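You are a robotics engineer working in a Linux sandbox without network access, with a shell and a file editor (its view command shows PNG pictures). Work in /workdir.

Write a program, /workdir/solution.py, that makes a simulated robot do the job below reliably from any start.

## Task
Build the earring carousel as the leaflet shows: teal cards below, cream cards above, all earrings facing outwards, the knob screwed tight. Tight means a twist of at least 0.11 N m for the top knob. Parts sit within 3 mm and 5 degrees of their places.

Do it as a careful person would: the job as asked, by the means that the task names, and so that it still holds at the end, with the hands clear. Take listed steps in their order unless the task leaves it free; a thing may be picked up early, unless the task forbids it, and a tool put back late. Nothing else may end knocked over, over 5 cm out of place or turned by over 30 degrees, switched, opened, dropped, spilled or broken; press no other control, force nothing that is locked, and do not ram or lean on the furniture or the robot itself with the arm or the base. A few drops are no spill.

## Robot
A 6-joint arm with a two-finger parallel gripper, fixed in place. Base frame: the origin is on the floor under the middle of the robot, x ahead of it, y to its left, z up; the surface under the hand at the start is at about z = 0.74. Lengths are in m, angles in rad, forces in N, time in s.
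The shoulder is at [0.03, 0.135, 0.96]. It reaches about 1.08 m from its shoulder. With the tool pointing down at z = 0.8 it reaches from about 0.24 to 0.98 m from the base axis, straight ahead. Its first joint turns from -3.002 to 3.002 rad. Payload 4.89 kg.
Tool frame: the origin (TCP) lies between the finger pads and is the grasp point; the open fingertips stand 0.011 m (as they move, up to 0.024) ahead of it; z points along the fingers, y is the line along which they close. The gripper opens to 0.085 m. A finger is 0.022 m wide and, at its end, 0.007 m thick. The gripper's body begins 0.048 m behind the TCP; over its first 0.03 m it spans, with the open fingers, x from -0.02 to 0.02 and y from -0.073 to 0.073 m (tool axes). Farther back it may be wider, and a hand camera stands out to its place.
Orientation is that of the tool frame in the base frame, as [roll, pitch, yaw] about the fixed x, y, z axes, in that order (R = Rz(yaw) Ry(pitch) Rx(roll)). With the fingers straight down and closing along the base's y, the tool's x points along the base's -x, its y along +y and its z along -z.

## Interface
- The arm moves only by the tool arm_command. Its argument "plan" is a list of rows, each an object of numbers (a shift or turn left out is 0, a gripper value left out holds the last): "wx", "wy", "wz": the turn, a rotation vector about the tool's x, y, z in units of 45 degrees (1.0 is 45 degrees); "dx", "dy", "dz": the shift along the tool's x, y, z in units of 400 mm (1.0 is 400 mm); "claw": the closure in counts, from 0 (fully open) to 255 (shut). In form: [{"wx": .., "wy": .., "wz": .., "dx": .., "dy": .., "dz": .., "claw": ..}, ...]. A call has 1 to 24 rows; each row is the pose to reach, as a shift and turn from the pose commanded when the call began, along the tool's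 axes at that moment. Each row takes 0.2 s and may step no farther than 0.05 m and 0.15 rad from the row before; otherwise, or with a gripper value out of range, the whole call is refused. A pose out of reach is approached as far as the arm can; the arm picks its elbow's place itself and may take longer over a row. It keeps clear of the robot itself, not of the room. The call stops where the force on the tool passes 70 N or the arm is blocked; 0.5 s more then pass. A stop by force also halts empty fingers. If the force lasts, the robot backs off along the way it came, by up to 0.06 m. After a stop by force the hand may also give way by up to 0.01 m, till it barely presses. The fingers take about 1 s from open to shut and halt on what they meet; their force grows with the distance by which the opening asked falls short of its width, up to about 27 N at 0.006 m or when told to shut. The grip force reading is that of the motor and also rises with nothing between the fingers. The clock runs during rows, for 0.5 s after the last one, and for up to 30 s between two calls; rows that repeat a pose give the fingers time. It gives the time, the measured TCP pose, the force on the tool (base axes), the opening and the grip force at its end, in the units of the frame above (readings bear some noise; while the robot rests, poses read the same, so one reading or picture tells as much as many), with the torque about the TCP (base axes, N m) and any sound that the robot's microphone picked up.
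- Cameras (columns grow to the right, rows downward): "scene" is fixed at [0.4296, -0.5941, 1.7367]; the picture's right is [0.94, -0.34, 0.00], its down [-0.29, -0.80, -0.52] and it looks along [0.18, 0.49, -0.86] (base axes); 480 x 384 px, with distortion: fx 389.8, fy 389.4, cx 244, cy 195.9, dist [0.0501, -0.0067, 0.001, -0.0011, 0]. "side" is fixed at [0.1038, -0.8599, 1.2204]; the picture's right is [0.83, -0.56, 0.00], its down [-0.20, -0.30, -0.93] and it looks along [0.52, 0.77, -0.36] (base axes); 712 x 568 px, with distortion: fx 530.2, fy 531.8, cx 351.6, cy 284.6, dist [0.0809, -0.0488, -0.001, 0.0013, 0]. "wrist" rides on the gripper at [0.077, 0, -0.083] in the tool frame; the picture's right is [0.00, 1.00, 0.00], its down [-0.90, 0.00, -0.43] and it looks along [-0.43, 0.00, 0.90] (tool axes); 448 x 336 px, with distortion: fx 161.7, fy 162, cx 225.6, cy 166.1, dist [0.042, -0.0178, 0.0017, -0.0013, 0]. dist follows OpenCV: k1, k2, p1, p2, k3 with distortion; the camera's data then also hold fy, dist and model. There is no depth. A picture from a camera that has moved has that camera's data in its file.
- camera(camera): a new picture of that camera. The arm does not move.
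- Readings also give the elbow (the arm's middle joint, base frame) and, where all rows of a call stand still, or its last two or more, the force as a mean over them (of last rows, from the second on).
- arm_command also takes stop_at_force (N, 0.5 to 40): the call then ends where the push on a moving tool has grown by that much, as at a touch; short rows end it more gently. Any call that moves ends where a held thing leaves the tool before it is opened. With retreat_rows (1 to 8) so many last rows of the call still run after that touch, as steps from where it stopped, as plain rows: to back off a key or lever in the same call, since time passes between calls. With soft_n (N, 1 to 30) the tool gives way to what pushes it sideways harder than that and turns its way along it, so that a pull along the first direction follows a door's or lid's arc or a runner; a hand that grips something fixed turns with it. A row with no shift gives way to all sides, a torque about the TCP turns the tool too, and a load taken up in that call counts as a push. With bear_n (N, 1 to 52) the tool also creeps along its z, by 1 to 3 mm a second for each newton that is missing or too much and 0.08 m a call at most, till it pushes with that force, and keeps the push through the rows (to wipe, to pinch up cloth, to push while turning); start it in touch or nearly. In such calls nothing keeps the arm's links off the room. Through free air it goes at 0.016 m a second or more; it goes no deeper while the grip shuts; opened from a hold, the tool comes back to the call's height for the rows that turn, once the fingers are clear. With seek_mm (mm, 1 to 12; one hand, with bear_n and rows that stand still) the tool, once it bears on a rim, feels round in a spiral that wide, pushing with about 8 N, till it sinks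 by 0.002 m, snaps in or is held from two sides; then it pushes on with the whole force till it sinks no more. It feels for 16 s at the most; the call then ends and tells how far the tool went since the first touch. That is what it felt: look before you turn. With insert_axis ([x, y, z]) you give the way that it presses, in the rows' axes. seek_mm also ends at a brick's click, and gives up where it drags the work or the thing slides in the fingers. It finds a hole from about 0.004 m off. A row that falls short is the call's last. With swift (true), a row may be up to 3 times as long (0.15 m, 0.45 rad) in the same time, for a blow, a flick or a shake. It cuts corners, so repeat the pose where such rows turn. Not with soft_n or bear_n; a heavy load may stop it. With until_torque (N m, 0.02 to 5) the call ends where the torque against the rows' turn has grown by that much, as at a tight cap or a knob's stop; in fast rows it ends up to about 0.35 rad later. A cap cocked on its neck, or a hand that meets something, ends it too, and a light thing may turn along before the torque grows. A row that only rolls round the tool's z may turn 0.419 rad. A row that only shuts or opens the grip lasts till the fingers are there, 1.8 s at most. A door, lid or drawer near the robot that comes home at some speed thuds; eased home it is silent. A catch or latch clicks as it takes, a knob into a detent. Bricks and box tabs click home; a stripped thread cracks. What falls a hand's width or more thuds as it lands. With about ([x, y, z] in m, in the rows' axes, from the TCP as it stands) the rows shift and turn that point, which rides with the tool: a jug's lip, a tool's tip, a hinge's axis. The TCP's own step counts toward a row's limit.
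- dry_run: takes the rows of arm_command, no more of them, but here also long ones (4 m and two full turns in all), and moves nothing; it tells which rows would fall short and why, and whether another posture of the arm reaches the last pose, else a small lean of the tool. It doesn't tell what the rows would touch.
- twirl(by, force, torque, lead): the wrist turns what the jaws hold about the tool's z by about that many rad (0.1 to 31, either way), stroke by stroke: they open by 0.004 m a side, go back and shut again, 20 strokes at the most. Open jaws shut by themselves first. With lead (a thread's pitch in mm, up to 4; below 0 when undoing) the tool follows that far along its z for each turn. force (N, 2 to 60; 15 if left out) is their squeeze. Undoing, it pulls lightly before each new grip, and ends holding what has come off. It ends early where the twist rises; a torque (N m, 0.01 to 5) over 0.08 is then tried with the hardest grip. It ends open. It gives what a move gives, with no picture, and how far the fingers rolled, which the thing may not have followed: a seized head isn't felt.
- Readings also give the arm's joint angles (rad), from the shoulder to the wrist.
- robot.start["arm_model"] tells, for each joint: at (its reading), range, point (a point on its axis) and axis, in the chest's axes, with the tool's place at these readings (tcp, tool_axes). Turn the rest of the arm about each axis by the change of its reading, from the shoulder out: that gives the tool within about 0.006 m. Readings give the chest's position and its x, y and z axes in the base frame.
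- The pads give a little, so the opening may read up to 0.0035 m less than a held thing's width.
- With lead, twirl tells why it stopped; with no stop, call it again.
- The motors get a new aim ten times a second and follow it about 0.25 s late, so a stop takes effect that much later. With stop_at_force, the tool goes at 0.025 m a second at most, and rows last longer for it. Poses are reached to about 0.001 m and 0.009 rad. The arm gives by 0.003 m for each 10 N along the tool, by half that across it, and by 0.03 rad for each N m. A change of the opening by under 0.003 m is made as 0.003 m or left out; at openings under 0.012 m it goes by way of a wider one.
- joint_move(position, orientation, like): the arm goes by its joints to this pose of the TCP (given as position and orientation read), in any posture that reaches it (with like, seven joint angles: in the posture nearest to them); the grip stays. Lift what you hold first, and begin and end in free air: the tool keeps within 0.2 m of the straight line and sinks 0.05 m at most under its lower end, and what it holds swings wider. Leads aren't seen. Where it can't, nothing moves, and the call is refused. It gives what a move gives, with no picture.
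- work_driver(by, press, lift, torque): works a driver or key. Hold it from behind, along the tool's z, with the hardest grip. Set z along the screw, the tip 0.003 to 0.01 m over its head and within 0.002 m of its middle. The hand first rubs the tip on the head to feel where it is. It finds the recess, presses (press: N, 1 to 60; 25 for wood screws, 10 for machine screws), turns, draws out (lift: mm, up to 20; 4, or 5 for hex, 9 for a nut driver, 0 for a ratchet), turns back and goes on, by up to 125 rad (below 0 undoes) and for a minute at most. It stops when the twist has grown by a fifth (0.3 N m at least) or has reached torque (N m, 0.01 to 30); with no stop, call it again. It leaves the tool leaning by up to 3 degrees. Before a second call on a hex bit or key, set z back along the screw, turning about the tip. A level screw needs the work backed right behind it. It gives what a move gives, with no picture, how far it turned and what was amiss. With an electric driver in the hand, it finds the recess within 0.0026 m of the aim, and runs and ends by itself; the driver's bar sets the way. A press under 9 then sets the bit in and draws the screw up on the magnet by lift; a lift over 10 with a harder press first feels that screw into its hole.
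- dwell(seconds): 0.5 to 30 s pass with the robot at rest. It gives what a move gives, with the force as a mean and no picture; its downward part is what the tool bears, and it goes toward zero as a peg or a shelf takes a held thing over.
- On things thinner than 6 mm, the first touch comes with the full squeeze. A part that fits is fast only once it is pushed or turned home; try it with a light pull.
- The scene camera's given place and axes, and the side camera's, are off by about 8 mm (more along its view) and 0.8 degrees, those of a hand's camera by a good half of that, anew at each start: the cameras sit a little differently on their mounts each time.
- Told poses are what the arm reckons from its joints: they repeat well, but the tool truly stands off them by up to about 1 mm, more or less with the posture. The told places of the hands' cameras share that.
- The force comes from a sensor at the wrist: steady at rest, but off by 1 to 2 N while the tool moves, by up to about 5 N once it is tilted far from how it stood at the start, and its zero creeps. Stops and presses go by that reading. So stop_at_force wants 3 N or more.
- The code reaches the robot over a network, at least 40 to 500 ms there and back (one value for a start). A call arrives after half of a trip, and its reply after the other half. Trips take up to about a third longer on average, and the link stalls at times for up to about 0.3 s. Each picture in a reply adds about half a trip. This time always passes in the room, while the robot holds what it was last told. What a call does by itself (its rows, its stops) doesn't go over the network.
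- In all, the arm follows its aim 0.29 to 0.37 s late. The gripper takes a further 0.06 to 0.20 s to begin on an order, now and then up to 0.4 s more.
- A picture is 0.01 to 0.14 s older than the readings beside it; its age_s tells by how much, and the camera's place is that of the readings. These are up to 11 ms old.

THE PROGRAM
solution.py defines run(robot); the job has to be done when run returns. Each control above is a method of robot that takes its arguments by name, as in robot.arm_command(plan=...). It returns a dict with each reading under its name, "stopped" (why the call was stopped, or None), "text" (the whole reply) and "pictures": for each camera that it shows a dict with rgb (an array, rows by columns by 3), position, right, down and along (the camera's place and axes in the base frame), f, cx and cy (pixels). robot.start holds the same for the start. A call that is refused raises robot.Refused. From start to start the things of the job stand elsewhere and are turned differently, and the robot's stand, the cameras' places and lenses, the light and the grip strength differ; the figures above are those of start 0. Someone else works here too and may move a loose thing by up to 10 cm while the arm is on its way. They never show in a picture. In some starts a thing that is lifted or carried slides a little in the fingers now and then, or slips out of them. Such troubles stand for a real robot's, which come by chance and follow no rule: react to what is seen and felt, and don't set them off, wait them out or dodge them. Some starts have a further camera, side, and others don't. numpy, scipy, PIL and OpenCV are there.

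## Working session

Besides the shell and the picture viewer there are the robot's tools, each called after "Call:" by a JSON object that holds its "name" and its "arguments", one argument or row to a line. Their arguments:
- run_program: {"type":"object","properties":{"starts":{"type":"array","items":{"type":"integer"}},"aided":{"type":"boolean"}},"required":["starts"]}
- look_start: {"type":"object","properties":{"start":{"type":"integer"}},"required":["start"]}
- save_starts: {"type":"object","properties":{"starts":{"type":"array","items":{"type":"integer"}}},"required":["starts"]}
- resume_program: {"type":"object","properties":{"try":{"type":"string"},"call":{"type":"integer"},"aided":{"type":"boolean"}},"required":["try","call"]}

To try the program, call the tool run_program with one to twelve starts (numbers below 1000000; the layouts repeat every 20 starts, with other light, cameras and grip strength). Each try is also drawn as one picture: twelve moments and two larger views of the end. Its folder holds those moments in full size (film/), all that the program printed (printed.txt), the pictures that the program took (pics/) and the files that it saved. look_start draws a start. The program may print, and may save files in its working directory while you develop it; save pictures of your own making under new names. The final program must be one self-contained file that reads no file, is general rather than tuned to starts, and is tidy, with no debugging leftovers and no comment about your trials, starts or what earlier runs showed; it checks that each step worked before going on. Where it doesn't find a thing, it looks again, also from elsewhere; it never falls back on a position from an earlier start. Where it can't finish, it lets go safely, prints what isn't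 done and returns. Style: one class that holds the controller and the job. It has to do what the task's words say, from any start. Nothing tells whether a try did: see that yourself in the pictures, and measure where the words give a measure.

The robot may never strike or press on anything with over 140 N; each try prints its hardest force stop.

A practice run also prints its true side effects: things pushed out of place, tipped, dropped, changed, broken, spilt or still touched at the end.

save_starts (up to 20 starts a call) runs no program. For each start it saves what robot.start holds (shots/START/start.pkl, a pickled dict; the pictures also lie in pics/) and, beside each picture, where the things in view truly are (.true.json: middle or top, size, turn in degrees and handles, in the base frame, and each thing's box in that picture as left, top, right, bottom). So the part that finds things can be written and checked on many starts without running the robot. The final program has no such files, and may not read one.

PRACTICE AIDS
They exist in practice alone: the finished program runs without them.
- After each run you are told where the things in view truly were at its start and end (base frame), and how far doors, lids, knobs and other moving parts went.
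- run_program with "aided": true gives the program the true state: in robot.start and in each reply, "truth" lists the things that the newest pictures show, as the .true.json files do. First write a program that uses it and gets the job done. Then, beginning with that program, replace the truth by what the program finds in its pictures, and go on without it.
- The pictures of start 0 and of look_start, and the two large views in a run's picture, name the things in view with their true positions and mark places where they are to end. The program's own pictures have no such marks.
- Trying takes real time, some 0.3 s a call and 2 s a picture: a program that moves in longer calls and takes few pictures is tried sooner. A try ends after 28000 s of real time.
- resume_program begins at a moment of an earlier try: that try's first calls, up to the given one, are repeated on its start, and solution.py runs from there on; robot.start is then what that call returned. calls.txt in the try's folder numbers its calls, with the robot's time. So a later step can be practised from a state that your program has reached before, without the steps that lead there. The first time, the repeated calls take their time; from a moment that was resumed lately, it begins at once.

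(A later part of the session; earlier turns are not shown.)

```bash
cd /workdir; sed -n 1,250p src/d_see.py
```

```text
    # -------------------------------------------------------------------------------------------- seeing

    def snap(self):
        """A picture from the hand's camera. Things in whose place it shows bare table are marked as lost."""
        view = pinhole(self.robot.camera(camera="wrist")["pictures"]["wrist"])
        view.tool = self.tool()
        view.hand = hand_shape(round(np.clip(self.reading["width"], 0, FULL_OPENING) / MM))
        view.usable = view.valid & ~ndimage.binary_dilation(cover(view, view.hand, inverse(self.mount)), iterations=10)
        view.rgb *= self.gains
        view.table = bare_table(view.rgb, view.usable)
        if self.held:
            self.held.pose = view.tool @ self.in_hand
        for thing in self.things:
            if not (thing.base or thing.lost or thing is self.held) and apart(view.tool, thing.pose, 3) < 0.4:
                pixels = self.surface(view, thing)
                # Glare on brass can look like the table.
                most = 0.7 if thing.model.solids[0].material == "brass" else 0.25
                thing.lost = len(pixels) > 30 and pick_pixels(view.table, pixels).mean() > most
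        self.last_view = view
        return view

    def camera(self, view):
        return view.tool @ self.mount

    def in_the_way(self, view, thing):
        """The hand and the other things that may overlap a thing in a view, with their poses in the camera's frame."""
        into = inverse(self.camera(view))

        def cone(other):
            centre = apply(into @ other.pose, other.model.centre)
            return unit(centre), np.arcsin(min(other.model.extent / np.linalg.norm(centre), 1))

        axis, spread = cone(thing)
        return [(view.hand, inverse(self.mount))] + [
            (other.model, into @ other.pose) for other in self.things
            if other is not thing and not other.lost
            and np.arccos(min(cone(other)[0] @ axis, 1)) < cone(other)[1] + spread]

    def fit(self, group, views, spread, reaches, pivot=None):
        """Finds the motion of a rigid group of things that suits the views best, without making it.

        spread gives the plausible shift and turn along the pivot's axes. Returns the motion, and the numbers of
        edge points that confirm it and that should have.
        """
        if pivot is None:
            pivot = group[0].pose if leaning(group[0].pose) < 10 * DEG else shift(*middle(group[0]))
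        free = np.flatnonzero(spread)

        def motion(values):
            return pivot @ nudge(np.eye(6)[:, free] @ values) @ inverse(pivot)

        def placer(into, pose):
            return lambda values: into @ motion(values) @ pose

        sights = [(view, thing.model, placer(inverse(self.camera(view)), thing.pose), self.in_the_way(view, thing))
                  for view in views for thing in group]
        values, confirmed, expected = align(sights, np.asarray(spread)[free], reaches)
        return motion(values), confirmed, expected

    def surface(self, view, thing):
        return visible_surface(view, thing.model, inverse(self.camera(view)) @ thing.pose, self.in_the_way(view, thing))

    def colours(self, thing, views):
        """The colours that the views show where a thing is thought to be."""
        pixels = [(view, self.surface(view, thing)) for view in views]
        return np.vstack([np.zeros((0, 3))] + [colours_at(view, p[None])[0] for view, p in pixels if len(p)])

    def showing(self, view, thing):
        """How many edge points of a thing a view shows."""
        pose = inverse(self.camera(view)) @ thing.pose
        return sum(len(edge[0]) for edge in visible_edges(view, thing.model, pose, self.in_the_way(view, thing)))

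    def riders(self, thing):
        """A thing and all that stands in or on it."""
        return [thing] + [rider for other in self.things if other.base is thing for rider in self.riders(other)]

    def bearer(self, thing):
        """What stands on the table under a thing; the thing itself if it is loose."""
        return self.bearer(thing.base) if thing.base else thing

    def stands(self, thing):
        """Whether a thing stands properly: a card in a slot, any other part upright on the rod or on the table."""
        on_table = "card" not in thing.name and leaning(thing.pose) < 3 * DEG and thing.pose[2, 3] < self.table + 3 * MM
        return on_table or thing.base is not None

    def displace(self, thing, motion):
        for rider in self.riders(thing):
            rider.pose = motion @ rider.pose

    def measure(self, thing, views, spread=LOOSE, least=0.55):
        """Corrects a thing's pose from views. Returns whether they show it about where it was thought to be."""
        group = [thing] + [rider for rider in self.riders(thing)[1:] if "card" not in rider.name]
        motion, confirmed, expected = self.fit(group, views, spread, (6, 3, 2, 2))
        if confirmed < least * expected + 6:
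            return False
        self.displace(thing, motion)
        return True

    def look_at(self, things, distance=0.22, shun=()):
        """Takes a picture from a clear pose that shows these things well, if it can from another side than shun."""
        focus = np.mean([apply(thing.pose, thing.model.solids[0].centre) for thing in things], axis=0)
        obstacles = self.obstacles(self.held)
        best = np.inf, None
        for scale, yaw, tilt in product((1, 1.3, 1.7, 2.4), np.arange(0, 360, 30) * DEG, np.array([-20, 0, 25]) * DEG):
            camera = hand_at([0, 0, 0], yaw, tilt) @ self.mount @ turn(x=10 * DEG)
            pose = hand_at(focus - scale * distance * camera[:3, 2] - camera[:3, 3], yaw, tilt)
            stale = any(unit(focus - self.camera(view)[:3, 3]) @ camera[:3, 2] > 0.9 for view in shun)
            cost = 100 * (stale + (scale > 2))
            if (cost < best[0] + 50 and self.can_reach(pose)
                    and self.gaps(pose, FULL_OPENING, obstacles, loaded=True).min() > 0.9 * ROOM):
                view = SimpleNamespace(**{**vars(self.last_view), "tool": pose, "hand": hand_shape(85)})
                fronts = [unit(self.camera(view)[:3, 3] - focus) @ thing.pose[:3, 0]
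                          for thing in things if "card" in thing.name and thing.base]
                worth = np.mean([np.log(self.showing(view, thing) + 1) for thing in things]) + min(fronts, default=0)
                best = min(best, (cost + self.detour(pose) - worth, pose), key=lambda option: option[0])
        if best[1] is None:
            raise RuntimeError(f"there is no clear view of the {things[0].name}")
        self.travel(best[1], None if self.held else FULL_OPENING)
        return self.snap()

    # -------------------------------------------------------------------------------------------- finding the things

    def map_table(self, views, height=0.0, masks=None):
        """For each cell at a height over the table: in how many views it lies before bare table, and in any at all."""
        bare, seen = np.zeros(MAP_SIZE), np.zeros(MAP_SIZE)
        for view, mask in zip(views, masks or [view.table for view in views]):
            camera = self.camera(view)
            near = np.linalg.norm(MAP_POINTS - camera[:2, 3], axis=-1) < 1.3 * (camera[2, 3] - self.table - height)
            bare += near & onto_map(view, camera, mask, self.table + height)
            seen += near & onto_map(view, camera, view.usable, self.table + height)
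        return bare, seen

    def sweep(self, offset=0.0):
        """Pictures from high above. Places that have turned out not to be over the table are left out."""
        stations = [hand_at([r * np.cos(b), r * np.sin(b), self.table + TALLEST + 0.07], b)
                    for r, step in ((0.46, 36), (0.8, 22)) for b in (np.arange(-4, 4) + offset) * step * DEG]
        stations = [self.within_reach(pose) for pose in stations if abs(heading(pose @ DOWN)) < 85 * DEG]
        stations = list(filter(self.can_reach, stations))
        views = []
        while stations:
            pose = stations.pop(np.argmin([self.detour(station) for station in stations]))
            bare, seen = self.map_table(views)
            below = np.linalg.norm(MAP_POINTS - pose[:2, 3], axis=-1) < 0.12
            if np.mean(((bare > 0) | (seen == 0))[below]) > 0.3:
                self.travel(pose, None if self.held else FULL_OPENING)
                views.append(self.snap())
        return views

    def spot(self, thing, views):
        """The likeliest place on the table for a thing, as (score, pose). A laden foot is known by its large tier."""
        poses = [(rider, rider.pose) for rider in self.riders(thing)]
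        shown = next((rider for rider, _ in poses if rider.name == "large tier"), thing)
        base = shown.model.solids[0]
        bare, seen = self.map_table(views, apply(inverse(thing.pose) @ shown.pose, base.centre)[2])
        taken = np.where(seen > 0, 1 - bare / np.maximum(seen, 1), 1) ** 2
        yaws = np.arange(0, np.pi, 4 * DEG) if thing.name == "rack" else [heading(thing.pose)]
        rest = [other for other in self.things if other.base is None and other is not thing and other is not self.held]

        def rate():
            near = sorted(views, key=lambda view: -len(self.surface(view, shown)) / apart(view.tool, shown.pose, 3))[:4]
            self.displace(thing, self.fit([shown], near, LOOSE * [1, 1, 0, 0, 0, len(yaws) > 1], (4,))[0])
            colour = likeness(self.colours(shown, near), base.material)
            if colour < 0.2:
                return 0.0, thing.pose
            if "tier" in shown.name:
                self.scan_yaw(shown, near[:2])
            motion, confirmed, expected = self.fit([shown], near, LOOSE, (3, 2, 2))
            return colour * confirmed / (expected + 10), motion @ thing.pose

        found = [(0.0, thing.pose)]
        for point, yaw in footprint_peaks(taken, shown.model, yaws, 6):
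            self.displace(thing, shift(*point, self.table) @ turn(z=yaw) @ inverse(thing.pose))
            if not any(overlap(thing, other) for other in rest):
                found.append(rate())
            for rider, pose in poses:
                rider.pose = pose
        return max(found, key=lambda entry: entry[0])

    def scan_yaw(self, tier, views):
        """Turns a tier's model to where its slots meet those in the views."""
        centre, trials = tier.pose, []
        for angle in np.arange(-45, 45, 6) * DEG:
            tier.pose = centre @ turn(z=angle)
            trials.append((sum(self.fit([tier], [view], LOOSE / 3, (2, 2))[1] for view in views), angle))
        tier.pose = centre
        self.displace(tier, centre @ turn(z=max(trials)[1]) @ inverse(centre))

    def discover(self, names, views, least):
        """Adds the named things to the known ones, the plainest first. Adds views until all are found."""
        wanted = [make(name, np.eye(4)) for name in names]
        offsets = [0.5, 0.25]
        while wanted:
            spots = [self.spot(thing, views) for thing in wanted]
            best = np.argmax([score for score, _ in spots])
            if spots[best][0] > least:
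                wanted[best].pose = spots[best][1]
                self.things.append(wanted.pop(best))
            elif offsets:
                views += self.sweep(offsets.pop(0))
            else:
                raise RuntimeError(f"the {wanted[0].name} is nowhere to be seen")

    def calibrate(self, views):
        """Finds the camera's true place on the hand, and the table's height, from many views of the known things."""
        def stand(k, values):
            x, y, yaw = values[7 + 3 * k:10 + 3 * k]
            return shift(x, y, values[6]) @ self.things[k].pose @ turn(z=yaw)

        def placer(view, k):
            return lambda values: inverse(self.camera(view) @ nudge(values[:6])) @ stand(k, values)

        sights = [(view, thing.model, placer(view, k), self.in_the_way(view, thing))
                  for view in views for k, thing in enumerate(self.things) if apart(view.tool, thing.pose) < 0.45]
        spread = [5 * MM] * 3 + [0.6 * DEG] * 3 + [1 * MM] + [10 * MM, 10 * MM, 5 * DEG] * len(self.things)
        values, confirmed, expected = align(sights, spread, (5, 3, 2, 2))
        for k, thing in enumerate(self.things):
            thing.pose = stand(k, values)
        self.mount = self.mount @ nudge(values[:6])
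        self.table += values[6]
        return confirmed / (expected + 1)

    def map_clutter(self, views):
        """Maps all else that stands on the table, as columns that reach as high as the views can't rule out."""
        bare, seen = self.map_table(views)
        regions = ndimage.label(bare > 0)[0]
        points = MAP_POINTS[regions == 1 + np.bincount(regions.ravel())[1:].argmax()]
        self.map_edge(points, views)
        known = np.zeros(MAP_SIZE, bool)
        for thing in self.things:
            known[cells_of(apply(thing.pose, thing.model.skin))] = True
        top_area = hull_of(np.vstack([points, 1.1 * points])) & (self.beyond_edge(MAP_POINTS) < 0)
        unknown = top_area & (seen > 0) & (bare == 0) & (ndimage.distance_transform_edt(~known) > 5)
        unknown = ndimage.binary_opening(unknown, iterations=2)
        standing, top = unknown, np.zeros(MAP_SIZE)
        for height in np.arange(0.02, TALLEST, 0.02):
            top[standing] = self.table + height
            standing = standing & (self.map_table(views, height)[0] == 0)
        self.clutter_top = ndimage.maximum_filter(top, 2 * int((ROOM + LINK_RADIUS / 2) / CELL) + 1)
        self.clutter_gap = -depth_within(unknown)

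    def map_edge(self, points, views):
        """Finds the table's edge that faces the robot: its middle, with x pointing off the table, and its length."""
        corners = cv2.boxPoints(cv2.minAreaRect(points.astype(np.float32))).astype(float)
        middles = (corners + np.roll(corners, 1, axis=0)) / 2
        outward = unit(middles - corners.mean(axis=0))
        side = np.argmin(outward @ corners.mean(axis=0))
        self.edge = shift(*middles[side], self.table) @ turn(z=np.arctan2(*outward[side, ::-1]))
        self.edge_length = np.linalg.norm(corners[side] - corners[side - 1])
        # Seen from beyond the edge, the table's side looks like more of its top.
```

```bash
cd /workdir; sed -n 251,470p src/d_see.py
```

```text
        above = [view for view in views if self.beyond_edge(self.camera(view)[:3, 3]) < 0]
        self.edge = self.edge @ shift(self.beyond_edge(points[self.map_table(above)[0][cells_of(points)] > 0]).max())
        motion = self.fit([make("table edge", self.edge)], above, [6 * MM, 0, 0, 0, 0, 1 * DEG], (6, 3, 2))[0]
        self.edge = motion @ self.edge

    def read_rack(self, rack):
        """Adds the cards that stand in a rack, and tells their colours from a look at their faces."""
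        if rack.pose[:2, 0] @ rack.pose[:2, 3] > 0:
            rack.pose = rack.pose @ turn(z=np.pi)
        cards = [make("teal card", rack.pose @ seat, rack) for seat in rack.model.seats]
        self.things += cards
        views = []
        while cards and len(views) < 3:
            views.append(self.look_at(cards, 0.26, views))
            self.measure(rack, views)
            for card in cards:
                colours = self.colours(card, views)
                score, colour = max((likeness(colours, colour), colour) for colour in ("teal", "cream"))
                card.name = f"{colour} card" if score > 0.3 and len(colours) > 40 else "other card"
                card.model = SHAPES[card.name] if len(colours) > 40 else card.model
                card.face = self.face(card, views[-1])
            cards = [card for card in cards if len(self.colours(card, views)) <= 40]

    def survey(self):
        """Finds all the parts and whatever else is on the table, and calibrates the camera on the way."""
        self.things = []
        views = self.sweep()
        self.discover(["foot", "large tier", "small tier"], views, 0.15)
        self.calibrate(views)
        self.discover(["rack", "rack"], views, 0.5)
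        self.map_clutter(views)
        close = []
        for _ in range(3):
            close.append(self.look_at([self.named("large tier")], 0.26, close))
        for tier in self.named("large tier"), self.named("small tier"):
            self.scan_yaw(tier, sorted(views + close, key=lambda view: -self.showing(view, tier))[:2])
        if self.calibrate(views + close) < 0.7:
            raise RuntimeError("the pictures do not agree with each other")
        self.discover(["ring", "spacer", "knob"], views, 0.3)
        self.map_clutter(views)
        for rack in [thing for thing in self.things if thing.name == "rack"]:
            self.read_rack(rack)

    def named(self, name):
        return next(thing for thing in self.things if thing.name == name)

    def find_again(self, thing):
        """Finds a rack or the foot when it is not where it was: first nearby, then all over the table."""
        views, before = [], thing.pose
        for attempt in range(4):
            if attempt < 2:
                views += [self.look_at([thing], 0.36, views)]
            else:
                views += self.sweep(attempt / 4)
            score, pose = self.spot(thing, views)
            if score > 0.35:
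                angle = wrap(heading(pose) - heading(before), np.pi) if thing.name == "rack" else 0.0
                self.displace(thing, shift(*(pose - before)[:3, 3]) @ before @ turn(z=angle) @ inverse(before))
                thing.lost = False
                for tier in [rider for rider in self.riders(thing) if "tier" in rider.name]:
                    views.append(self.look_at([tier], 0.24))
                    self.scan_yaw(tier, views[-1:])
                self.measure(thing, views[-2:], least=0.4)
                return
        raise RuntimeError(f"the {thing.name} is nowhere to be seen")

    def weigh_pixels(self, view, thing):
        """Notes in a view how much each pixel speaks for or against a lost thing, and what may hide it there."""
        view.camera = self.camera(view)
        eye, lines = view.camera[:3, 3], sight_lines(view) @ view.camera[:3, :3].T

        def cells_at(height):
            return cells_of(eye + lines * (height - eye[2]) / np.minimum(lines[..., 2:], -1e-3))

        foreign = depth_within(self.table_top())[cells_at(self.table)] < 4 * MM
        for height in np.arange(self.table + 0.04, eye[2], 0.04):
            foreign |= ((self.clutter_gap < 0) & (self.clutter_top > height))[cells_at(height)]
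        rival = np.maximum(view.table, 0.85 * foreign)
        view.depth = np.full(view.valid.shape, np.inf)
        for other in self.things:
            if not other.lost and other is not self.held:
                depth = depth_image(view, other.model, inverse(view.camera) @ other.pose)
                material = other.model.solids[0].material
                alike = resemblance(view.rgb, material) if material else 0.8
                rival = np.maximum(rival, alike * ndimage.binary_dilation(np.isfinite(depth), iterations=2))
                view.depth = np.minimum(view.depth, depth)
        view.evidence = (resemblance(view.rgb, thing.model.solids[0].material) - rival) * view.usable
        view.evidence[[0, -1]] = view.evidence[:, [0, -1]] = 0

    def free_seats(self, carrier, but=None):
        """The empty slots of a rack or tier."""
        cards = [rider for rider in self.riders(carrier)[1:] if rider is not but]
        return [seat for seat in carrier.model.seats
                if all(apart(card.pose, carrier.pose @ seat) > 20 * MM for card in cards)]

    def guesses(self, thing, views):
        """Poses that suit the views, as (pose, freedom, base): at rest on the table, in a slot, on the rod, anyhow."""
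        model, random, foot = thing.model, np.random.default_rng(0), self.named("foot")
        eyes = np.vstack([np.tile(view.camera[:3, 3], (np.sum(view.evidence > 0.4), 1)) for view in views])
        lines = np.vstack([sight_lines(view)[view.evidence > 0.4] @ view.camera[:3, :3].T for view in views])
        if len(lines) < 10:
            return

        def seeds(heights):
            chosen = random.integers(len(lines), size=len(heights))
            runs = (heights - eyes[chosen, 2]) / np.minimum(lines[chosen, 2], -0.1)
            return eyes[chosen] + lines[chosen] * runs[:, None]

        def breed(turns, centres, freedom):
            return best_silhouette(views, model, turns, centres, freedom, self.table), np.array(freedom)

        yaws = Rotation.from_rotvec(random.uniform(0, 2 * np.pi, (3000, 1)) * [0, 0, 1])
        for tip in [-QUARTER] if "card" in thing.name else [0] if "tier" in thing.name else [0, QUARTER]:
            height = apply(resting(model, turn(y=tip), [0, 0, self.table]), model.centre)[2]
            turns = yaws * Rotation.from_rotvec([0, tip, 0])
            yield *breed(turns, seeds(np.full(3000, height)), [1, 1, 0, 0, 0, 1]), None
        if thing.name == "knob":
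            # Its outline is much the same from all sides, so only its place is sought.
            yield *breed(yaws, seeds(self.table + 0.22 * random.random(3000)), [1, 1, 1, 0, 0, 0]), None
        else:
            yield *breed(Rotation.random(12000, 0), seeds(self.table + 0.22 * random.random(12000) ** 3), [1] * 6), None
        if "card" in thing.name:
            for carrier in self.things:
                for seat in self.free_seats(carrier, thing) if hasattr(carrier.model, "seats") else []:
                    yield carrier.pose @ seat, np.zeros(6), carrier
        else:
            heights = random.uniform(SEAT_HEIGHT[thing.name], foot.model.height, (3000, 1)) * [0, 0, 1]
            yield *breed(yaws, foot.pose[:3, 3] + model.centre + heights, [0, 0, 1, 0, 0, 1]), foot

    def search(self, thing, views):
        """Moves a lost thing's model to where it explains the views best. Returns how well its edges are confirmed."""
        def worth(pose):
            turns, centres = Rotation.from_matrix(pose[None, :3, :3]), apply(pose, [thing.model.centre])
            return np.ravel(silhouette_worth(views, thing.model, turns, centres, self.table))

        best = 0.0, 0.0, thing.pose, None
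        for pose, freedom, base in list(self.guesses(thing, views)):
            if worth(pose)[0] < max(0.2 * worth(pose)[1], 1e-4) or np.linalg.norm(pose[:3, 3] - self.shoulder) > 1.1:
                continue
            thing.pose = pose
            near = sorted(views, key=lambda view: -self.showing(view, thing))[:3]
            if "tier" in thing.name:
                self.scan_yaw(thing, near[:2])
            spread = np.where(freedom, [3 * MM] * 3 + [5 * DEG] * 3, [0.5 * MM] * 2 + [0, 0, 0, 0.5 * DEG])
            motion, confirmed, expected = self.fit([thing], near, spread, (4, 3, 2, 2), shift(*middle(thing)))
            share = confirmed / (expected + 5)
            merit = worth(motion @ thing.pose)[0] * (0.3 + share) * (0.85 if freedom[:3].all() else 1)
            if merit > best[0]:
                best = merit, share, motion @ thing.pose, base
        thing.pose, thing.base = best[2:]
        return best[1]

    def locate(self, thing):
        """Finds a loose part, however it has come to lie: first near where it was, then all over the table."""
        before, views, share = thing.pose, [], 0.0
        below = resting(thing.model, np.eye(4), [*middle(thing)[:2], self.table])
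        for attempt in range(12):
            if share < 0.2:
                share, thing.pose, thing.base = 0.0, below, None
            if attempt in (4, 8) and share < 0.4:
                new = self.sweep(attempt / 16)
            else:
                new = [self.look_at([thing], (0.19 if share else 0.27) + thing.model.radius, views[-2:])]
            for view in new:
                self.weigh_pixels(view, thing)
            views += new
            aimed, share = middle(thing), self.search(thing, views)
            steady = attempt and len(new) == 1 and np.linalg.norm(middle(thing) - aimed) < 40 * MM
            if steady and share > 0.72 - 0.045 * attempt:
                thing.lost = False
                self.orient(thing, views[-2:], before)
                return
        thing.pose, thing.base = below, None
        raise RuntimeError(f"the {thing.name} is nowhere to be seen")

    def face(self, card, view):
        """The front of a card as a view shows it: log colours against its ground colour, nan where it is not seen."""
        pose = inverse(self.camera(view)) @ card.pose
        eye = inverse(pose)[:3, 3]
        points = np.array(list(product([1], np.arange(-23, 24, 2), np.arange(3, 66, 2)))) * MM
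        pixels = project(view, apply(pose, points))
        seen = pick_pixels(view.valid, pixels) & unhidden(points, eye, pose, self.in_the_way(view, card), 2 * MM)
        if seen.sum() < 100 or unit(eye - card.model.centre)[0] < 0.25:
            return np.full((24, 32, 3), np.nan)
        colours = np.log(np.maximum(colours_at(view, pixels[None])[0], 0) + 10)
        return np.where(seen[:, None], colours - np.median(colours[seen], axis=0), np.nan).reshape(24, 32, 3)

    def orient(self, thing, views, before):
        """Settles which end of a part is its top and which side of a card its front, where the outline can't tell."""
        if "tier" in thing.name:
            return
        poses, merits = [thing.pose @ half for half in turned_over(thing.model)], []
        for thing.pose in poses:
            if "card" in thing.name:
                faces = [face for face in (self.face(thing, view) for view in views) if np.isfinite(face).any()]
                merit = max((correlation(face, thing.face) - 0.35 for face in faces), default=0.0)
                merits.append(merit - 0.02 * np.linalg.norm(step_between(before, thing.pose)[3:]))
            else:
                merits.append(0.01 * thing.pose[2, 2] + (thing.name == "knob") * self.hole_shows(thing, views))
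        thing.pose = poses[np.argmax(merits)]

    def hole_shows(self, knob, views):
        """Above zero if the views show the knob's hole where it should be, or no hole on its top."""
        total = 0.0
        for view, (height, sign) in product(views, [(0.0, -1), (knob.model.height, 1)]):
            pose = inverse(self.camera(view)) @ knob.pose @ shift(z=height)
            if sign * unit(inverse(pose)[:3, 3])[2] > 0.25:
                rings = [cylinder(radius, 0, 0) for radius in (1, 8)]
                inner, outer = (np.median(colours_at(view, project(view, apply(pose, ring))[None])) for ring in rings)
                total += sign * (inner / outer - 0.75)
        return total

    def find_lost(self):
        for thing in sorted(self.things, key=lambda thing: -thing.model.extent):
            if thing.lost:
                self.find_again(thing) if thing.name in ("foot", "rack") else self.locate(thing)
```

```bash
cd /workdir; cat src/a_geom.py; cat dev_wrap.py; cat mkexp.py
```

```text
"""Builds the earring carousel: ring, large tier, teal cards, spacer, small tier, knob, cream cards.

Every part is a set of convex prisms. The same models serve to measure the parts in the hand camera's
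pictures, to plan grips and paths that touch nothing, and to check each step. Poses are 4 x 4 matrices.
A part's origin is the middle of its underside, and a card's earrings face along its x axis.
"""
import re
from functools import lru_cache, partial
from itertools import product, takewhile
from types import SimpleNamespace

import cv2
import numpy as np
from scipy import ndimage, sparse
from scipy.spatial import ConvexHull, cKDTree
from scipy.spatial.distance import cdist
from scipy.spatial.transform import Rotation

MM = 0.001
DEG = np.pi / 180
QUARTER = np.pi / 2
DOWN = np.diag([-1.0, 1.0, -1.0, 1.0])


# ------------------------------------------------------------------------------------------------ poses

def shift(x=0.0, y=0.0, z=0.0):
    pose = np.eye(4)
    pose[:3, 3] = x, y, z
    return pose


def turn(x=0.0, y=0.0, z=0.0):
    """The pose that turns by this rotation vector."""
    pose = np.eye(4)
    pose[:3, :3] = cv2.Rodrigues(np.array([x, y, z], float))[0]
    return pose


def nudge(step):
    """The pose for a six-vector of shift and rotation vector."""
    return shift(*step[:3]) @ turn(*step[3:])


def inverse(pose):
    return np.linalg.inv(pose)


def step_between(a, b):
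    """The six-vector that leads from pose a to pose b, along a's axes."""
    delta = inverse(a) @ b
    return np.r_[delta[:3, 3], Rotation.from_matrix(delta[:3, :3]).as_rotvec()]


def between(a, b, stride, angle):
    """Even steps from pose a to pose b, none longer than this stride or angle."""
    step = step_between(a, b)
    count = int(max(np.linalg.norm(step[:3]) / stride, np.linalg.norm(step[3:]) / angle)) + 1
    return [a @ nudge(step * k / count) for k in range(1, count + 1)]


def separation(a, b):
    """How far two poses differ, a radian counting as 50 mm."""
    return np.linalg.norm(step_between(a, b) * np.repeat([1, 50 * MM], 3))


def nearest_on(path, pose):
    """The pose on a path, or just beyond it, that comes nearest to a pose."""
    a, b = min(zip(path, path[1:]), key=lambda ends: separation(ends[0], pose) + separation(ends[1], pose))
    return min((a @ nudge(share * step_between(a, b)) for share in np.linspace(-1, 2, 151)),
               key=lambda option: separation(option, pose))


def apply(pose, points):
    return np.asarray(points) @ pose[:3, :3].T + pose[:3, 3]


def unit(vectors):
    return vectors / (np.linalg.norm(vectors, axis=-1, keepdims=True) + 1e-12)


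def wrap(angle, period=2 * np.pi):
    return (angle + period / 2) % period - period / 2


def heading(pose):
    return np.arctan2(pose[1, 0], pose[0, 0])


def apart(a, b, axes=2):
    """The level distance between two poses, or with three axes the whole distance."""
    return np.linalg.norm(a[:axes, 3] - b[:axes, 3])


def leaning(pose):
    """The angle between a pose's z axis and the vertical."""
    return np.arccos(np.clip(pose[2, 2], -1, 1))


def centred(pose):
    """A part's pose in the tool frame once the pads have brought its axis midway between them."""
    upright = turn(*np.cross(pose[:3, 2], unit(pose[:3, 2] * [1, 0, 1])))
    return shift(*pose[:3, 3] * [1, 0, 1]) @ upright @ shift(*-pose[:3, 3]) @ pose


def hand_at(point, yaw, tilt=0.0):
    """The tool at a point, fingers down. Yaw 0 has the camera towards -x; a positive tilt lowers the camera."""
    return shift(*point) @ turn(z=yaw) @ turn(y=-tilt) @ DOWN


# ------------------------------------------------------------------------------------------------ shapes, sizes in mm

def prism(outline, bottom, top):
    """Corners of an upright prism: first those of the bottom face, then those of the top face."""
    outline = np.asarray(outline, float)
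    return np.vstack([np.c_[outline, np.full(len(outline), z)] for z in (bottom, top)]) * MM


def cylinder(radius, bottom, top):
    angles = np.linspace(0, 2 * np.pi, 64 if radius > 50 else 24, endpoint=False)
    return prism(radius * np.c_[np.cos(angles), np.sin(angles)], bottom, top)


def block(x0, x1, y0, y1, bottom, top):
    return prism([(x0, y0), (x1, y0), (x1, y1), (x0, y1)], bottom, top)


def skin(corners, gap):
    """Points on a prism's surface, about gap apart."""
    def between(a, b):
        count = int(np.linalg.norm(b - a, axis=1).max() / gap) + 2
        return (a + np.linspace(0, 1, count)[:, None, None] * (b - a)).reshape(-1, 3)

    low, high = (between(face, np.roll(face, 1, axis=0)) for face in np.split(corners, 2))
    points = np.vstack([corners, low, high, between(low, high),
                        between(low, low.mean(axis=0)), between(high, high.mean(axis=0))])
    return points[np.unique(np.round(points / gap), axis=0, return_index=True)[1]]


def solid(corners, material=None, gap=4 * MM):
    """A convex prism. Its outline is looked for in pictures only if it has a material."""
    centre = corners.mean(axis=0)
    return SimpleNamespace(corners=corners, material=material, skin=skin(corners, gap), centre=centre,
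                           radius=np.linalg.norm(corners - centre, axis=1).max(),
                           planes=np.unique(ConvexHull(corners).equations.round(6), axis=0))


def shape(solids, rims=(), **sizes):
    """A rigid model: its solids, and as (corners, kind) the rims of holes, slots and bright patches on their tops."""
    points = np.vstack([part.skin for part in solids])
    centre = (points.min(axis=0) + points.max(axis=0)) / 2
    return SimpleNamespace(solids=solids, rims=list(rims), skin=points, centre=centre,
                           extent=np.linalg.norm(points - centre, axis=1).max(), **sizes)


def tier_shape(radius, orbit, height):
    quarters = [turn(z=k * QUARTER) for k in range(4)]
    pockets = [solid(apply(q, block(orbit - 6, orbit + 6, -30, 30, 6, 21)), "walnut") for q in quarters]
    holes = [apply(q, block(orbit - 2.8, orbit + 2.8, -27.1, 27.1, 21, 21)) for q in quarters]
    holes.append(cylinder(5.5, height, height))
    return shape([solid(cylinder(radius, 0, 6), "walnut"), solid(cylinder(16, 6, height), "walnut")] + pockets,
                 [(hole, "hollow") for hole in holes], radius=radius * MM, height=height * MM, width=32.8 * MM,
                 hold=(height - 25) * MM, waist=(height - 13) * MM, sag=20 * MM,
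                 seats=[q @ shift(orbit * MM, 0, 6 * MM) for q in quarters])


def rack_shape():
    places = [68 * k for k in range(-2, 3)]
    return shape([solid(block(-25, 25, -170, 170, 0, 7.5), "oak")]
                 + [solid(block(-6, 6, y - 30, y + 30, 8, 23)) for y in places],
                 radius=25 * MM, height=23 * MM, seats=[shift(0, y * MM, 8 * MM) for y in places])


def card_shape(colour):
    return shape([solid(block(-1, 1, -26, 26, 0, 68), colour)], radius=26 * MM, height=68 * MM, width=2 * MM,
                 hold=54 * MM, sag=9 * MM)


def round_shape(radius, height, material, hold, bore=None):
    """A cylinder. Its ends are bevelled, so its outline is that of a slightly shorter one."""
    rims = [(cylinder(bore, height, height), "hollow")] if bore else []
    if material == "brass":
        rims.append((cylinder(radius - 0.4, height - 0.2, height - 0.2), "brass top"))
    return shape([solid(cylinder(radius, 0.8, height - 0.8), material)], rims,
                 radius=radius * MM, height=height * MM, width=(2 * radius + 0.8) * MM, hold=hold * MM,
                 waist=height / 2 * MM, sag=min(height - hold - 2, 20) * MM)


SHAPES = {
    "foot": shape([solid(cylinder(69.2, 0, 15.5), "black"), solid(cylinder(5, 16, 191)), solid(cylinder(3, 191, 203))],
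                  radius=70 * MM, height=203 * MM),
    "ring": round_shape(16, 10, "brass", hold=2, bore=5.5),
    "large tier": tier_shape(75, 58, 40),
    "spacer": round_shape(10.8, 55, "walnut", hold=30, bore=5.5),
    "small tier": tier_shape(58, 40, 70),
    "knob": round_shape(12.4, 18, "brass", hold=4),
    "rack": rack_shape(),
    "teal card": card_shape("teal"),
    "cream card": card_shape("cream"),
    "other card": card_shape(None),
    "table edge": shape([solid(block(-60, 0, -600, 600, -0.1, 0), "table")]),
}
SEAT_HEIGHT = {"ring": 16 * MM, "large tier": 26 * MM, "spacer": 66 * MM, "small tier": 121 * MM, "knob": 192 * MM}
STUD_LENGTH = 12 * MM
SLOT_DEPTH = 15 * MM
FULL_OPENING = 85 * MM


def make(name, pose, base=None):
    """A thing in the world. Its base is the rack, tier or foot that it sits in or on, or None if it is loose."""
    return SimpleNamespace(name=name, model=SHAPES[name], pose=pose, base=base, lost=False, done=False, face=None)


def middle(thing):
    return apply(thing.pose, thing.model.centre)


def resting(model, rotation, point):
    """The pose in which a model, so turned, rests on a level top with its middle over a point of that top."""
    pose = rotation @ shift(*-model.centre)
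    return shift(*point) @ shift(z=-apply(pose, model.skin)[:, 2].min()) @ pose


def turned_over(model):
    """The half turns about a model's middle: none, and about its x, y and z."""
    return [shift(*model.centre) @ turn(*np.pi * axis) @ shift(*-model.centre) for axis in np.eye(4, 3, -1)]


def overlap(a, b):
    """Whether the middle of either of two upright things lies over the other's base, or nearly."""
    def outside(inner, outer):
        planes = outer.model.solids[0].planes
        return (planes[np.abs(planes[:, 2]) < 0.5] @ inverse(outer.pose) @ inner.pose[:, 3]).max()

    return min(outside(a, b), outside(b, a)) < 10 * MM


def fingertip(opening):
    """How far the fingertips stand ahead of the TCP: they swing forward as they close."""
    return np.sqrt((57.5 * MM) ** 2 - (opening / 2 - 5.5 * MM) ** 2) - 33 * MM


def pointing_at(point, yaw, tilt):
    """The shut hand with the lowest edge of its fingertips at a point."""
    return hand_at(point, yaw, tilt) @ shift(-np.sign(tilt) * 11 * MM, 0, -fingertip(0))


@lru_cache(maxsize=None)
def hand_shape(opening):
    """The gripper in the tool frame, at an opening given in mm."""
    def across(outline, half_width):
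        return prism(outline, -half_width, half_width)[:, [2, 0, 1]]

    def lengthwise(outline, half_width):
        return prism(outline, -half_width, half_width)[:, [0, 2, 1]]

    half, tip = opening / 2, fingertip(opening * MM) / MM
    knuckle = np.array([62 + 7 * (opening / 85) ** 0.5 + 1, -62 - 28 * opening / 85])
    pads, backs, links = [], [], []
    for side in (np.array([1, 1]), np.array([-1, 1])):
        pad = [(half, tip), (half + 7, tip), (half + 7, tip - 37.5), (half, tip - 37.5)]
        back = [(half + 7, tip - 6), (half + 14, tip - 7), (half + 14, tip - 40), (half + 7, tip - 40)]
        link = [(half + 1, tip - 38), (half + 30, tip - 42), knuckle + (5 * opening / 85, 4),
                knuckle - (6, 6), (30, -92), (7, -80)]
        pads.append(solid(across(np.array(pad) * side, 11), "black"))
        backs.append(solid(across(np.array(back) * side, 8)))
        links.append(solid(across(np.array(link) * side, 18), gap=8 * MM))
    palm = solid(across([(-20, -48), (20, -48), (43, -83), (38, -105), (-38, -105), (-43, -83)], 18), gap=8 * MM)
    rear = [solid(corners, gap=8 * MM) for corners in (
        cylinder(39, -190, -104),
        block(-56, -30, -17, 17, -123, -85),
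        lengthwise([(77, -118), (100, -107), (90, -84), (63, -97)], 14),
        lengthwise([(36, -130), (72, -114), (68, -104), (36, -119)], 6))]
    return shape(pads + backs + links + [palm], fingers=np.vstack([s.skin for s in pads + backs]),
                 body=np.vstack([s.skin for s in links + [palm] + rear]))


# ---- development wrapper
import pickle, time, traceback, builtins
TN={'foot':'carousel foot','ring':'bearing ring','spacer':'spacer tube','knob':'top knob','rack':'card rack','teal card':'earring card','cream card':'earring card','other card':'earring card'}
np.set_printoptions(precision=1,suppress=True,linewidth=200)
class Dev(CarouselBuilder):
    def __init__(s,robot):
        s.st=None; s.skip=0; s.rng=np.random.default_rng(int(abs(robot.start['position'][0])*1e4)+EXP.get('seed',0)); s.cut=None; s.dropped={}
        if EXP.get('states'):
            s.st=st=min(EXP['states'],key=lambda e:np.linalg.norm(np.subtract(e['at'],robot.start['position'])))
            super().__init__(SimpleNamespace(start={**st['start'],**{k:v for k,v in robot.start.items() if k not in('pictures','arm_model','chest position')}}))
            s.things=[make(n,p,b) for n,p,b in st['things']]
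            for k,t in enumerate(s.things):
                t.base=None if t.base is None else s.things[t.base]; t.face=np.full((24,32,3),np.nan)
                t.done=bool(t.base) and 'tier' in t.base.name
                if "extra" in st: t.lost,t.done,t.face=st["extra"][k]; t.face=None if t.face is None else t.face.reshape(24,32,3)
            s.held=None if st['held'] is None else s.things[st['held']]; s.in_hand=st['in_hand']; s.mount=st['mount']; s.table=st['table']
            if st['resume']: s.aim=st['aim']; s.opening=st['opening']
            s.maps=st['maps']; _,s.clutter_gap,s.clutter_top=s.maps; s.edge=st["edge"]; s.edge_length=1.297; s.skip=st['skip']
            v=pinhole(st['start']['pictures']['wrist']); v.usable=v.valid; s.last_view=v
        else: super().__init__(robot)
        s.views=[]; s.f=open('log.txt','w'); s.truth=robot.start.get('truth',[]); s.calls=[]; s.states=[]
        class P:
            Refused=robot.Refused; start=robot.start
            def __getattr__(p,n):
                def call(**k):
                    if s.n>EXP.get('limit',700): raise SystemExit('call limit')
                    if n=='arm_command' and s.cut is not None:
                        cut,s.cut=s.cut,None; plan=k['plan']; j=int(cut*len(plan)); plan=(plan+plan[-1:]*2)[:min(j+3,24)]
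                        plan=[dict(r,claw=round(255*(1-(s.held.model.width+0.012)/0.085))) if i>=j else r for i,r in enumerate(plan)]
                        s.log('   INJECT',s.held.name,'row',j,'of',len(k['plan'])); robot.arm_command(plan=plan); s.n+=1
                        r=dict(robot.arm_command(plan=[dict(claw=255)]*3)); r['stopped']='stopped in row 0: the held thing left the tool'
                    else: r=getattr(robot,n)(**k)
                    s.truth=r.get('truth',s.truth)
                    if n=='camera': s.pic={a:b for a,b in r['pictures'][k['camera']].items()}
                    else:
                        s.calls.append((n,{a:b for a,b in k.items() if a!='plan'},{a:b for a,b in r.items() if a not in('text','pictures','arm_model')}))
                        if n=='arm_command' and 'out of reach' in r['text']: s.log('   SHORT',r['text'].split('out of reach')[1][:160],r['joint angles'])
                        if n=='arm_command' and (r['stopped'] or r.get('sound')): s.log('   STOP',list(k.values())[1:],str(r['stopped'])[11:52],r['position'],r['ft_force'],r['width'],r.get('sound',''))
                        if n not in('arm_command','twirl','dry_run'): s.log('  ',n,{a:b for a,b in k.items() if a!='plan'},{a:(b[:60] if a=='stopped' and b and n=='arm_command' else b) for a,b in r.items() if a not in('text','pictures','arm_model','truth','chest axes','chest position','elbow','joint angles','clock','orientation',"joints allow a turn about the tool's z of")})
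                    s.n+=1
                    if n=='twirl': s.log('   TEXT',r['stopped'],r['fingers rolled'],r.get('sound',''),[(a['name'][:5],a['centre'],a['yaw'],a.get('tilt')) for a in s.truth if a['name'] in('top knob','small tier','large tier','carousel foot')])
                    if n not in('camera','dry_run') and 'truth' in r: s.watch(r)
                    return r
                return call
        s.n=0; s.was=None; s.robot=P()
    def log(s,*a): builtins.print(f"[{s.n} {s.reading['clock']:.0f}s]",*a,file=s.f,flush=True)
    def err(s,t,pose=None):
        pose=t.pose if pose is None else pose
        c=apply(pose,[0,0,t.model.height/2]); m=[a for a in s.truth if a['name']==TN.get(t.name,t.name)]
        if not m: return ''
        a=min(m,key=lambda a:np.linalg.norm(np.array(a['centre'])-c))
        return f"err {(c-a['centre'])*1e3} yaw {wrap(heading(pose)-a['yaw']*DEG,QUARTER)/DEG if 'tier' in t.name or 'card' in t.name else 0:.1f} tilt {a.get('tilt')}"
    def watch(s,r):
        T=shift(*r['position'])@turn(*Rotation.from_euler('xyz',r['orientation']).as_rotvec())
        if not hasattr(s,'seen'): s.seen=[]
        for a in s.truth:
            c=np.array(a['centre']); m=[b for b in s.seen if b['name']==a['name']]; b=min(m,key=lambda b:np.linalg.norm(c-b['centre'])) if m else None
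            d=np.linalg.norm(c-b['centre']) if b else 9
            if d>0.03: s.seen.append(dict(a)); continue
            turned=abs(wrap((a['yaw']-b['yaw'])*DEG))/DEG if a.get('tilt',0)<30 else 0
            if d>0.0028 or abs(a.get('tilt',0)-b.get('tilt',0))>5 or turned>2.5:
                if np.linalg.norm(c-T[:3,3])>0.075 and not any(not t.base and np.linalg.norm(middle(t)-c)<0.05 and 'card' in t.name for t in s.things): s.log('   MOVED',a['name'],b['centre'],b['yaw'],b.get('tilt'),'->',a['centre'],a['yaw'],a.get('tilt'),'tool',r['position'])
                b.update(a)
        if s.held:
            t=s.held; m=[a for a in s.truth if a['name']==TN.get(t.name,t.name)]
            if m:
                c=apply(T@s.in_hand,[0,0,t.model.height/2]); a=min(m,key=lambda a:np.linalg.norm(np.array(a['centre'])-c))
                d=np.r_[apply(inverse(T),a['centre'])*1e3,a.get('tilt',0)]
                if s.was is None: s.was=d; s.t0=r['clock']
                elif np.abs(d-s.was)[:3].max()>1.6 or abs(d-s.was)[3]>2.5:
                    s.log('   SLIDE',t.name,'world',T[:3,:3]@(d-s.was)[:3],'tilt',s.was[3],'->',d[3],'at',a['centre'],'after',round(r['clock']-s.t0,1),'w',r['width']); s.was=d
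        else: s.was=None
    def state(s): return dict(things=[(t.name,t.pose,next((k for k,o in enumerate(s.things) if o is t.base),None)) for t in s.things],held=next((k for k,o in enumerate(s.things) if o is s.held),None),in_hand=s.in_hand,mount=s.mount,table=s.table,gains=s.gains,extra=[(t.lost,t.done,t.face) for t in s.things],step=getattr(s,'step',0),edge=s.edge,aim=s.aim,opening=s.opening,n=s.n)
    def snap(s):
        v=super().snap(); v.k=len(s.views); L=[t.name for t in s.things if t.lost]; L and L!=getattr(s,'L0',0) and s.log('  LOST',L,'v',v.k); s.L0=L; s.views.append(dict(pic=s.pic,tool=v.tool,width=s.reading['width'],truth=s.truth,tag=traceback.extract_stack()[-2].name,**s.state())); return v
    def fit(s,group,views,spread,reaches,pivot=None):
        r=super().fit(group,views,spread,reaches,pivot); s.lastfit=r; s.pivot=group[0].pose if pivot is None else pivot; return r
    def fitstr(s): return f"{s.lastfit[1]:.0f}/{s.lastfit[2]:.0f} move {step_between(s.pivot,s.lastfit[0]@s.pivot)*[1e3,1e3,1e3,57.3,57.3,57.3]}"
    def measure(s,thing,views,*a,**k):
        r=super().measure(thing,views,*a,**k); s.log('  measure',thing.name,'v',[v.k for v in views],r,s.fitstr(),s.err(thing)); return r
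    def check_hold(s,view):
        h=s.in_hand; b=s.fit([s.held],[view],np.zeros(6),(2,))[1]; r=super().check_hold(view); s.log('  hold','CHANGED' if not np.allclose(h,s.in_hand) else 'kept',b,s.held.name,'v',view.k,s.fitstr(),s.err(s.held)); return r
    def rise(s,*a,**k):
        if s.held and s.was is None: s.watch(s.reading)
        return super().rise(*a,**k)
    def check_seated(s,thing):
        r=super().check_seated(thing); s.log('  seated',thing.name,s.fitstr(),s.err(thing)); return r
    def spot(s,thing,views):
        r=super().spot(thing,views); s.log('  spot',thing.name,round(r[0],2),s.err(thing,r[1])); return r
    def calibrate(s,views):
        r=super().calibrate(views); s.log('  calib',round(r,2),step_between(CAMERA_MOUNT,s.mount)*1e3,round(s.table,4)); return r
    def survey(s):
        super().survey(); s.log('found',[t.name[0] for t in s.things if 'card' in t.name]); s.log('edge',s.edge[:2,3]*1e3,heading(s.edge)/DEG,s.edge_length); s.maps=(np.zeros(MAP_SIZE,bool),s.clutter_gap.astype(np.float32),s.clutter_top.astype(np.float32))
        for t in s.things[:8]: s.log('   ',t.name,s.err(t))
    def pick(s,thing,grip):
        P=thing.pose@grip; s.log('PICK',thing.name,'tilt',round(np.degrees(np.arcsin(-P[2,0]))),'gyaw',round(np.degrees(heading(grip@DOWN)),1),'roll',round(s.links(P).roll,1),'span',round(s.links(P).span,2),'gaps',s.gaps(P,thing.model.width+SPARE,s.obstacles(thing))*1e3)
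        r=super().pick(thing,grip); s.log('  picked w',s.reading['width'],s.err(thing,s.tool()@s.in_hand)); return r
    def enter(s,carrier,seat,*a,**k):
        goal=carrier.pose@seat; P=s.holding_at(goal); s.log('  ENTER roll',round(s.links(P).roll,1),'gaps',s.gaps(P,s.opening_for(s.held,True),s.obstacles(s.held))*1e3,'held',s.err(s.held,s.tool()@s.in_hand))
        r=super().enter(carrier,seat,*a,**k); s.log('  entered',step_between(carrier.pose@seat,r)[:2]*1e3,'h',round(s.held_height(r)*1e3,1),'F',s.reading['ft_force']); return r
    def feel_for_hole(s):
        z=s.tool()[2,3]; r=super().feel_for_hole(); s.log('  FEEL',r,round((s.tool()[2,3]-z)*1e3,1),s.reading['stopped'],s.reading['ft_force'],[a['centre'] for a in s.truth if a['name'] in('top knob','carousel foot')]); return r
    def persist(s,name,step):
        s.step=getattr(s,'step',-1)+1
        if s.step<s.skip or s.step>=s.skip+EXP.get('steps',99) or s.step not in EXP.get('only',range(99)): return True
        s.log('STEP',s.step,name)
        def logged():
            try: step()
            except RuntimeError: raise
            except Exception: s.log('BUG',traceback.format_exc()); raise
        r=super().persist(name,logged)
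        if not r and EXP.get('go on') and s.step:
            for t in s.things:
                if t.lost or 'card' in t.name and not t.base: t.lost=False; t.done=True
            return True
        return r
    def hover_over(s,carrier,seat,height):
        p=EXP.get('drops',{}).get('card' if 'card' in s.held.name else s.held.name,0)
        if not s.dropped.get(s.step) and s.rng.random()<p: s.cut=s.rng.uniform(*EXP.get('when',(0,1)))
        s.dropped[s.step]=True
        return super().hover_over(carrier,seat,height)
    def pstr(s,t): return f"at {(middle(t)-[0,0,s.table])*1e3} lean {leaning(t.pose)/DEG:.0f} x_up {t.pose[2,0]:.2f} top {np.arctan2(*t.pose[1::-1,2])/DEG:.0f} base {t.base and t.base.name} {s.err(t)}"
    def search(s,thing,views):
        t=time.process_time(); r=super().search(thing,views); s.log('  search',thing.name,[v.k for v in views],round(r,2),s.pstr(thing),'cpu',round(time.process_time()-t,1)); return r
    def locate(s,thing):
        super().locate(thing); s.log('  LOCATED',thing.name,s.pstr(thing))
    def read_card(s,card):
        r=super().read_card(card); s.log('  read',r,'pattern',round(pattern(card.face),2)); return r
    def drag(s,card,poses,holds):
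        r=super().drag(card,poses,holds); s.log('  DRAG',r,len(poses),s.pstr(card)); return r
    def poke(s,card):
        b=s.pstr(card); r=super().poke(card); s.log('  POKE',r,r and (round(heading(s.poked[-1])/DEG),(s.poked[-1][:3,3]-[0,0,s.table])*1e3),'from',b[:60]); return r
    def rehearse(s,path):
        try: super().rehearse(path)
        except RuntimeError: s.log('  REHEARSE',path[-1][:3,3]*1e3,path[-1][:3,2],s.calls[-1][2].get('would fall short')); pickle.dump(path,open('path%d.pkl'%s.n,'wb')); raise
    def let_go(s,pose,base):
        s.log('  let go at',round(s.held_height(pose)*1e3,1),'F',s.reading['ft_force']); super().let_go(pose,base)
def run(robot):
    B=Dev(robot); t=time.time()
    globals()['print']=lambda *a:(B.log('PRINT',*a),builtins.print(*a))
    try: exec(EXP.get('code','B.build()'),{**globals(),'B':B})
    except BaseException: B.log(traceback.format_exc()); builtins.print(traceback.format_exc()[-300:])
    B.log('real',round(time.time()-t),'cpu',round(time.process_time()),'pics',len(B.views))
    P=[v.pop('pic') for v in B.views]
    for k in range(0,len(P),60): pickle.dump(P[k:k+60],open('pic%d.pkl'%(k//60),'wb'))
    pickle.dump(dict(views=B.views,calls=B.calls,maps=getattr(B,'maps',None),end=B.state()),open('log.pkl','wb'))
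# usage: mk.sh "dict(drops={'card':1},steps=2)" run:view:skip[:s]   (":s" = from scratch, not resumed)
import sys,pickle,zlib,base64,numpy as np
exp=eval(sys.argv[1]) if len(sys.argv)>1 else {}
states=[]
for a in sys.argv[2:]:
    p=a.split(':'); L=pickle.load(open(f'runs/{p[0]}/log.pkl','rb')); V=L['views']
    n=int(p[0].split('start')[1])
    st0=pickle.load(open(f'shots/{n if n<20 else n%20}/start.pkl','rb'))
    scratch=len(p)>3
    k=int(p[1]) if p[1] else next(k for k,v in enumerate(V) if v['tag'] in('pick','grasp'))
    e={a:b for a,b in V[k].items() if a not in('pic','truth')}
    e['start']={'pictures':{'wrist':st0['pictures']['wrist']},'arm_model':st0['arm_model'],'chest position':st0['chest position']}
    e['maps']=tuple(m if m.dtype==bool else m.astype(np.float16).astype(np.float32) for m in L['maps']); e['resume']=not scratch
    e['at']=st0['position'] if scratch else e['tool'][:3,3]; e['skip']=int(p[2]) if p[2] else e['step']
    print(a,'view',k,'call',e['n'],'skip',e['skip']); states.append(e)
exp['states']=states
open('solution.py','w').write(open('final.py').read()+'\nimport pickle,zlib,base64\nEXP=pickle.loads(zlib.decompress(base64.b64decode(%r)))\n'%base64.b64encode(zlib.compress(pickle.dumps(exp)))+open('dev_wrap.py').read())
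```

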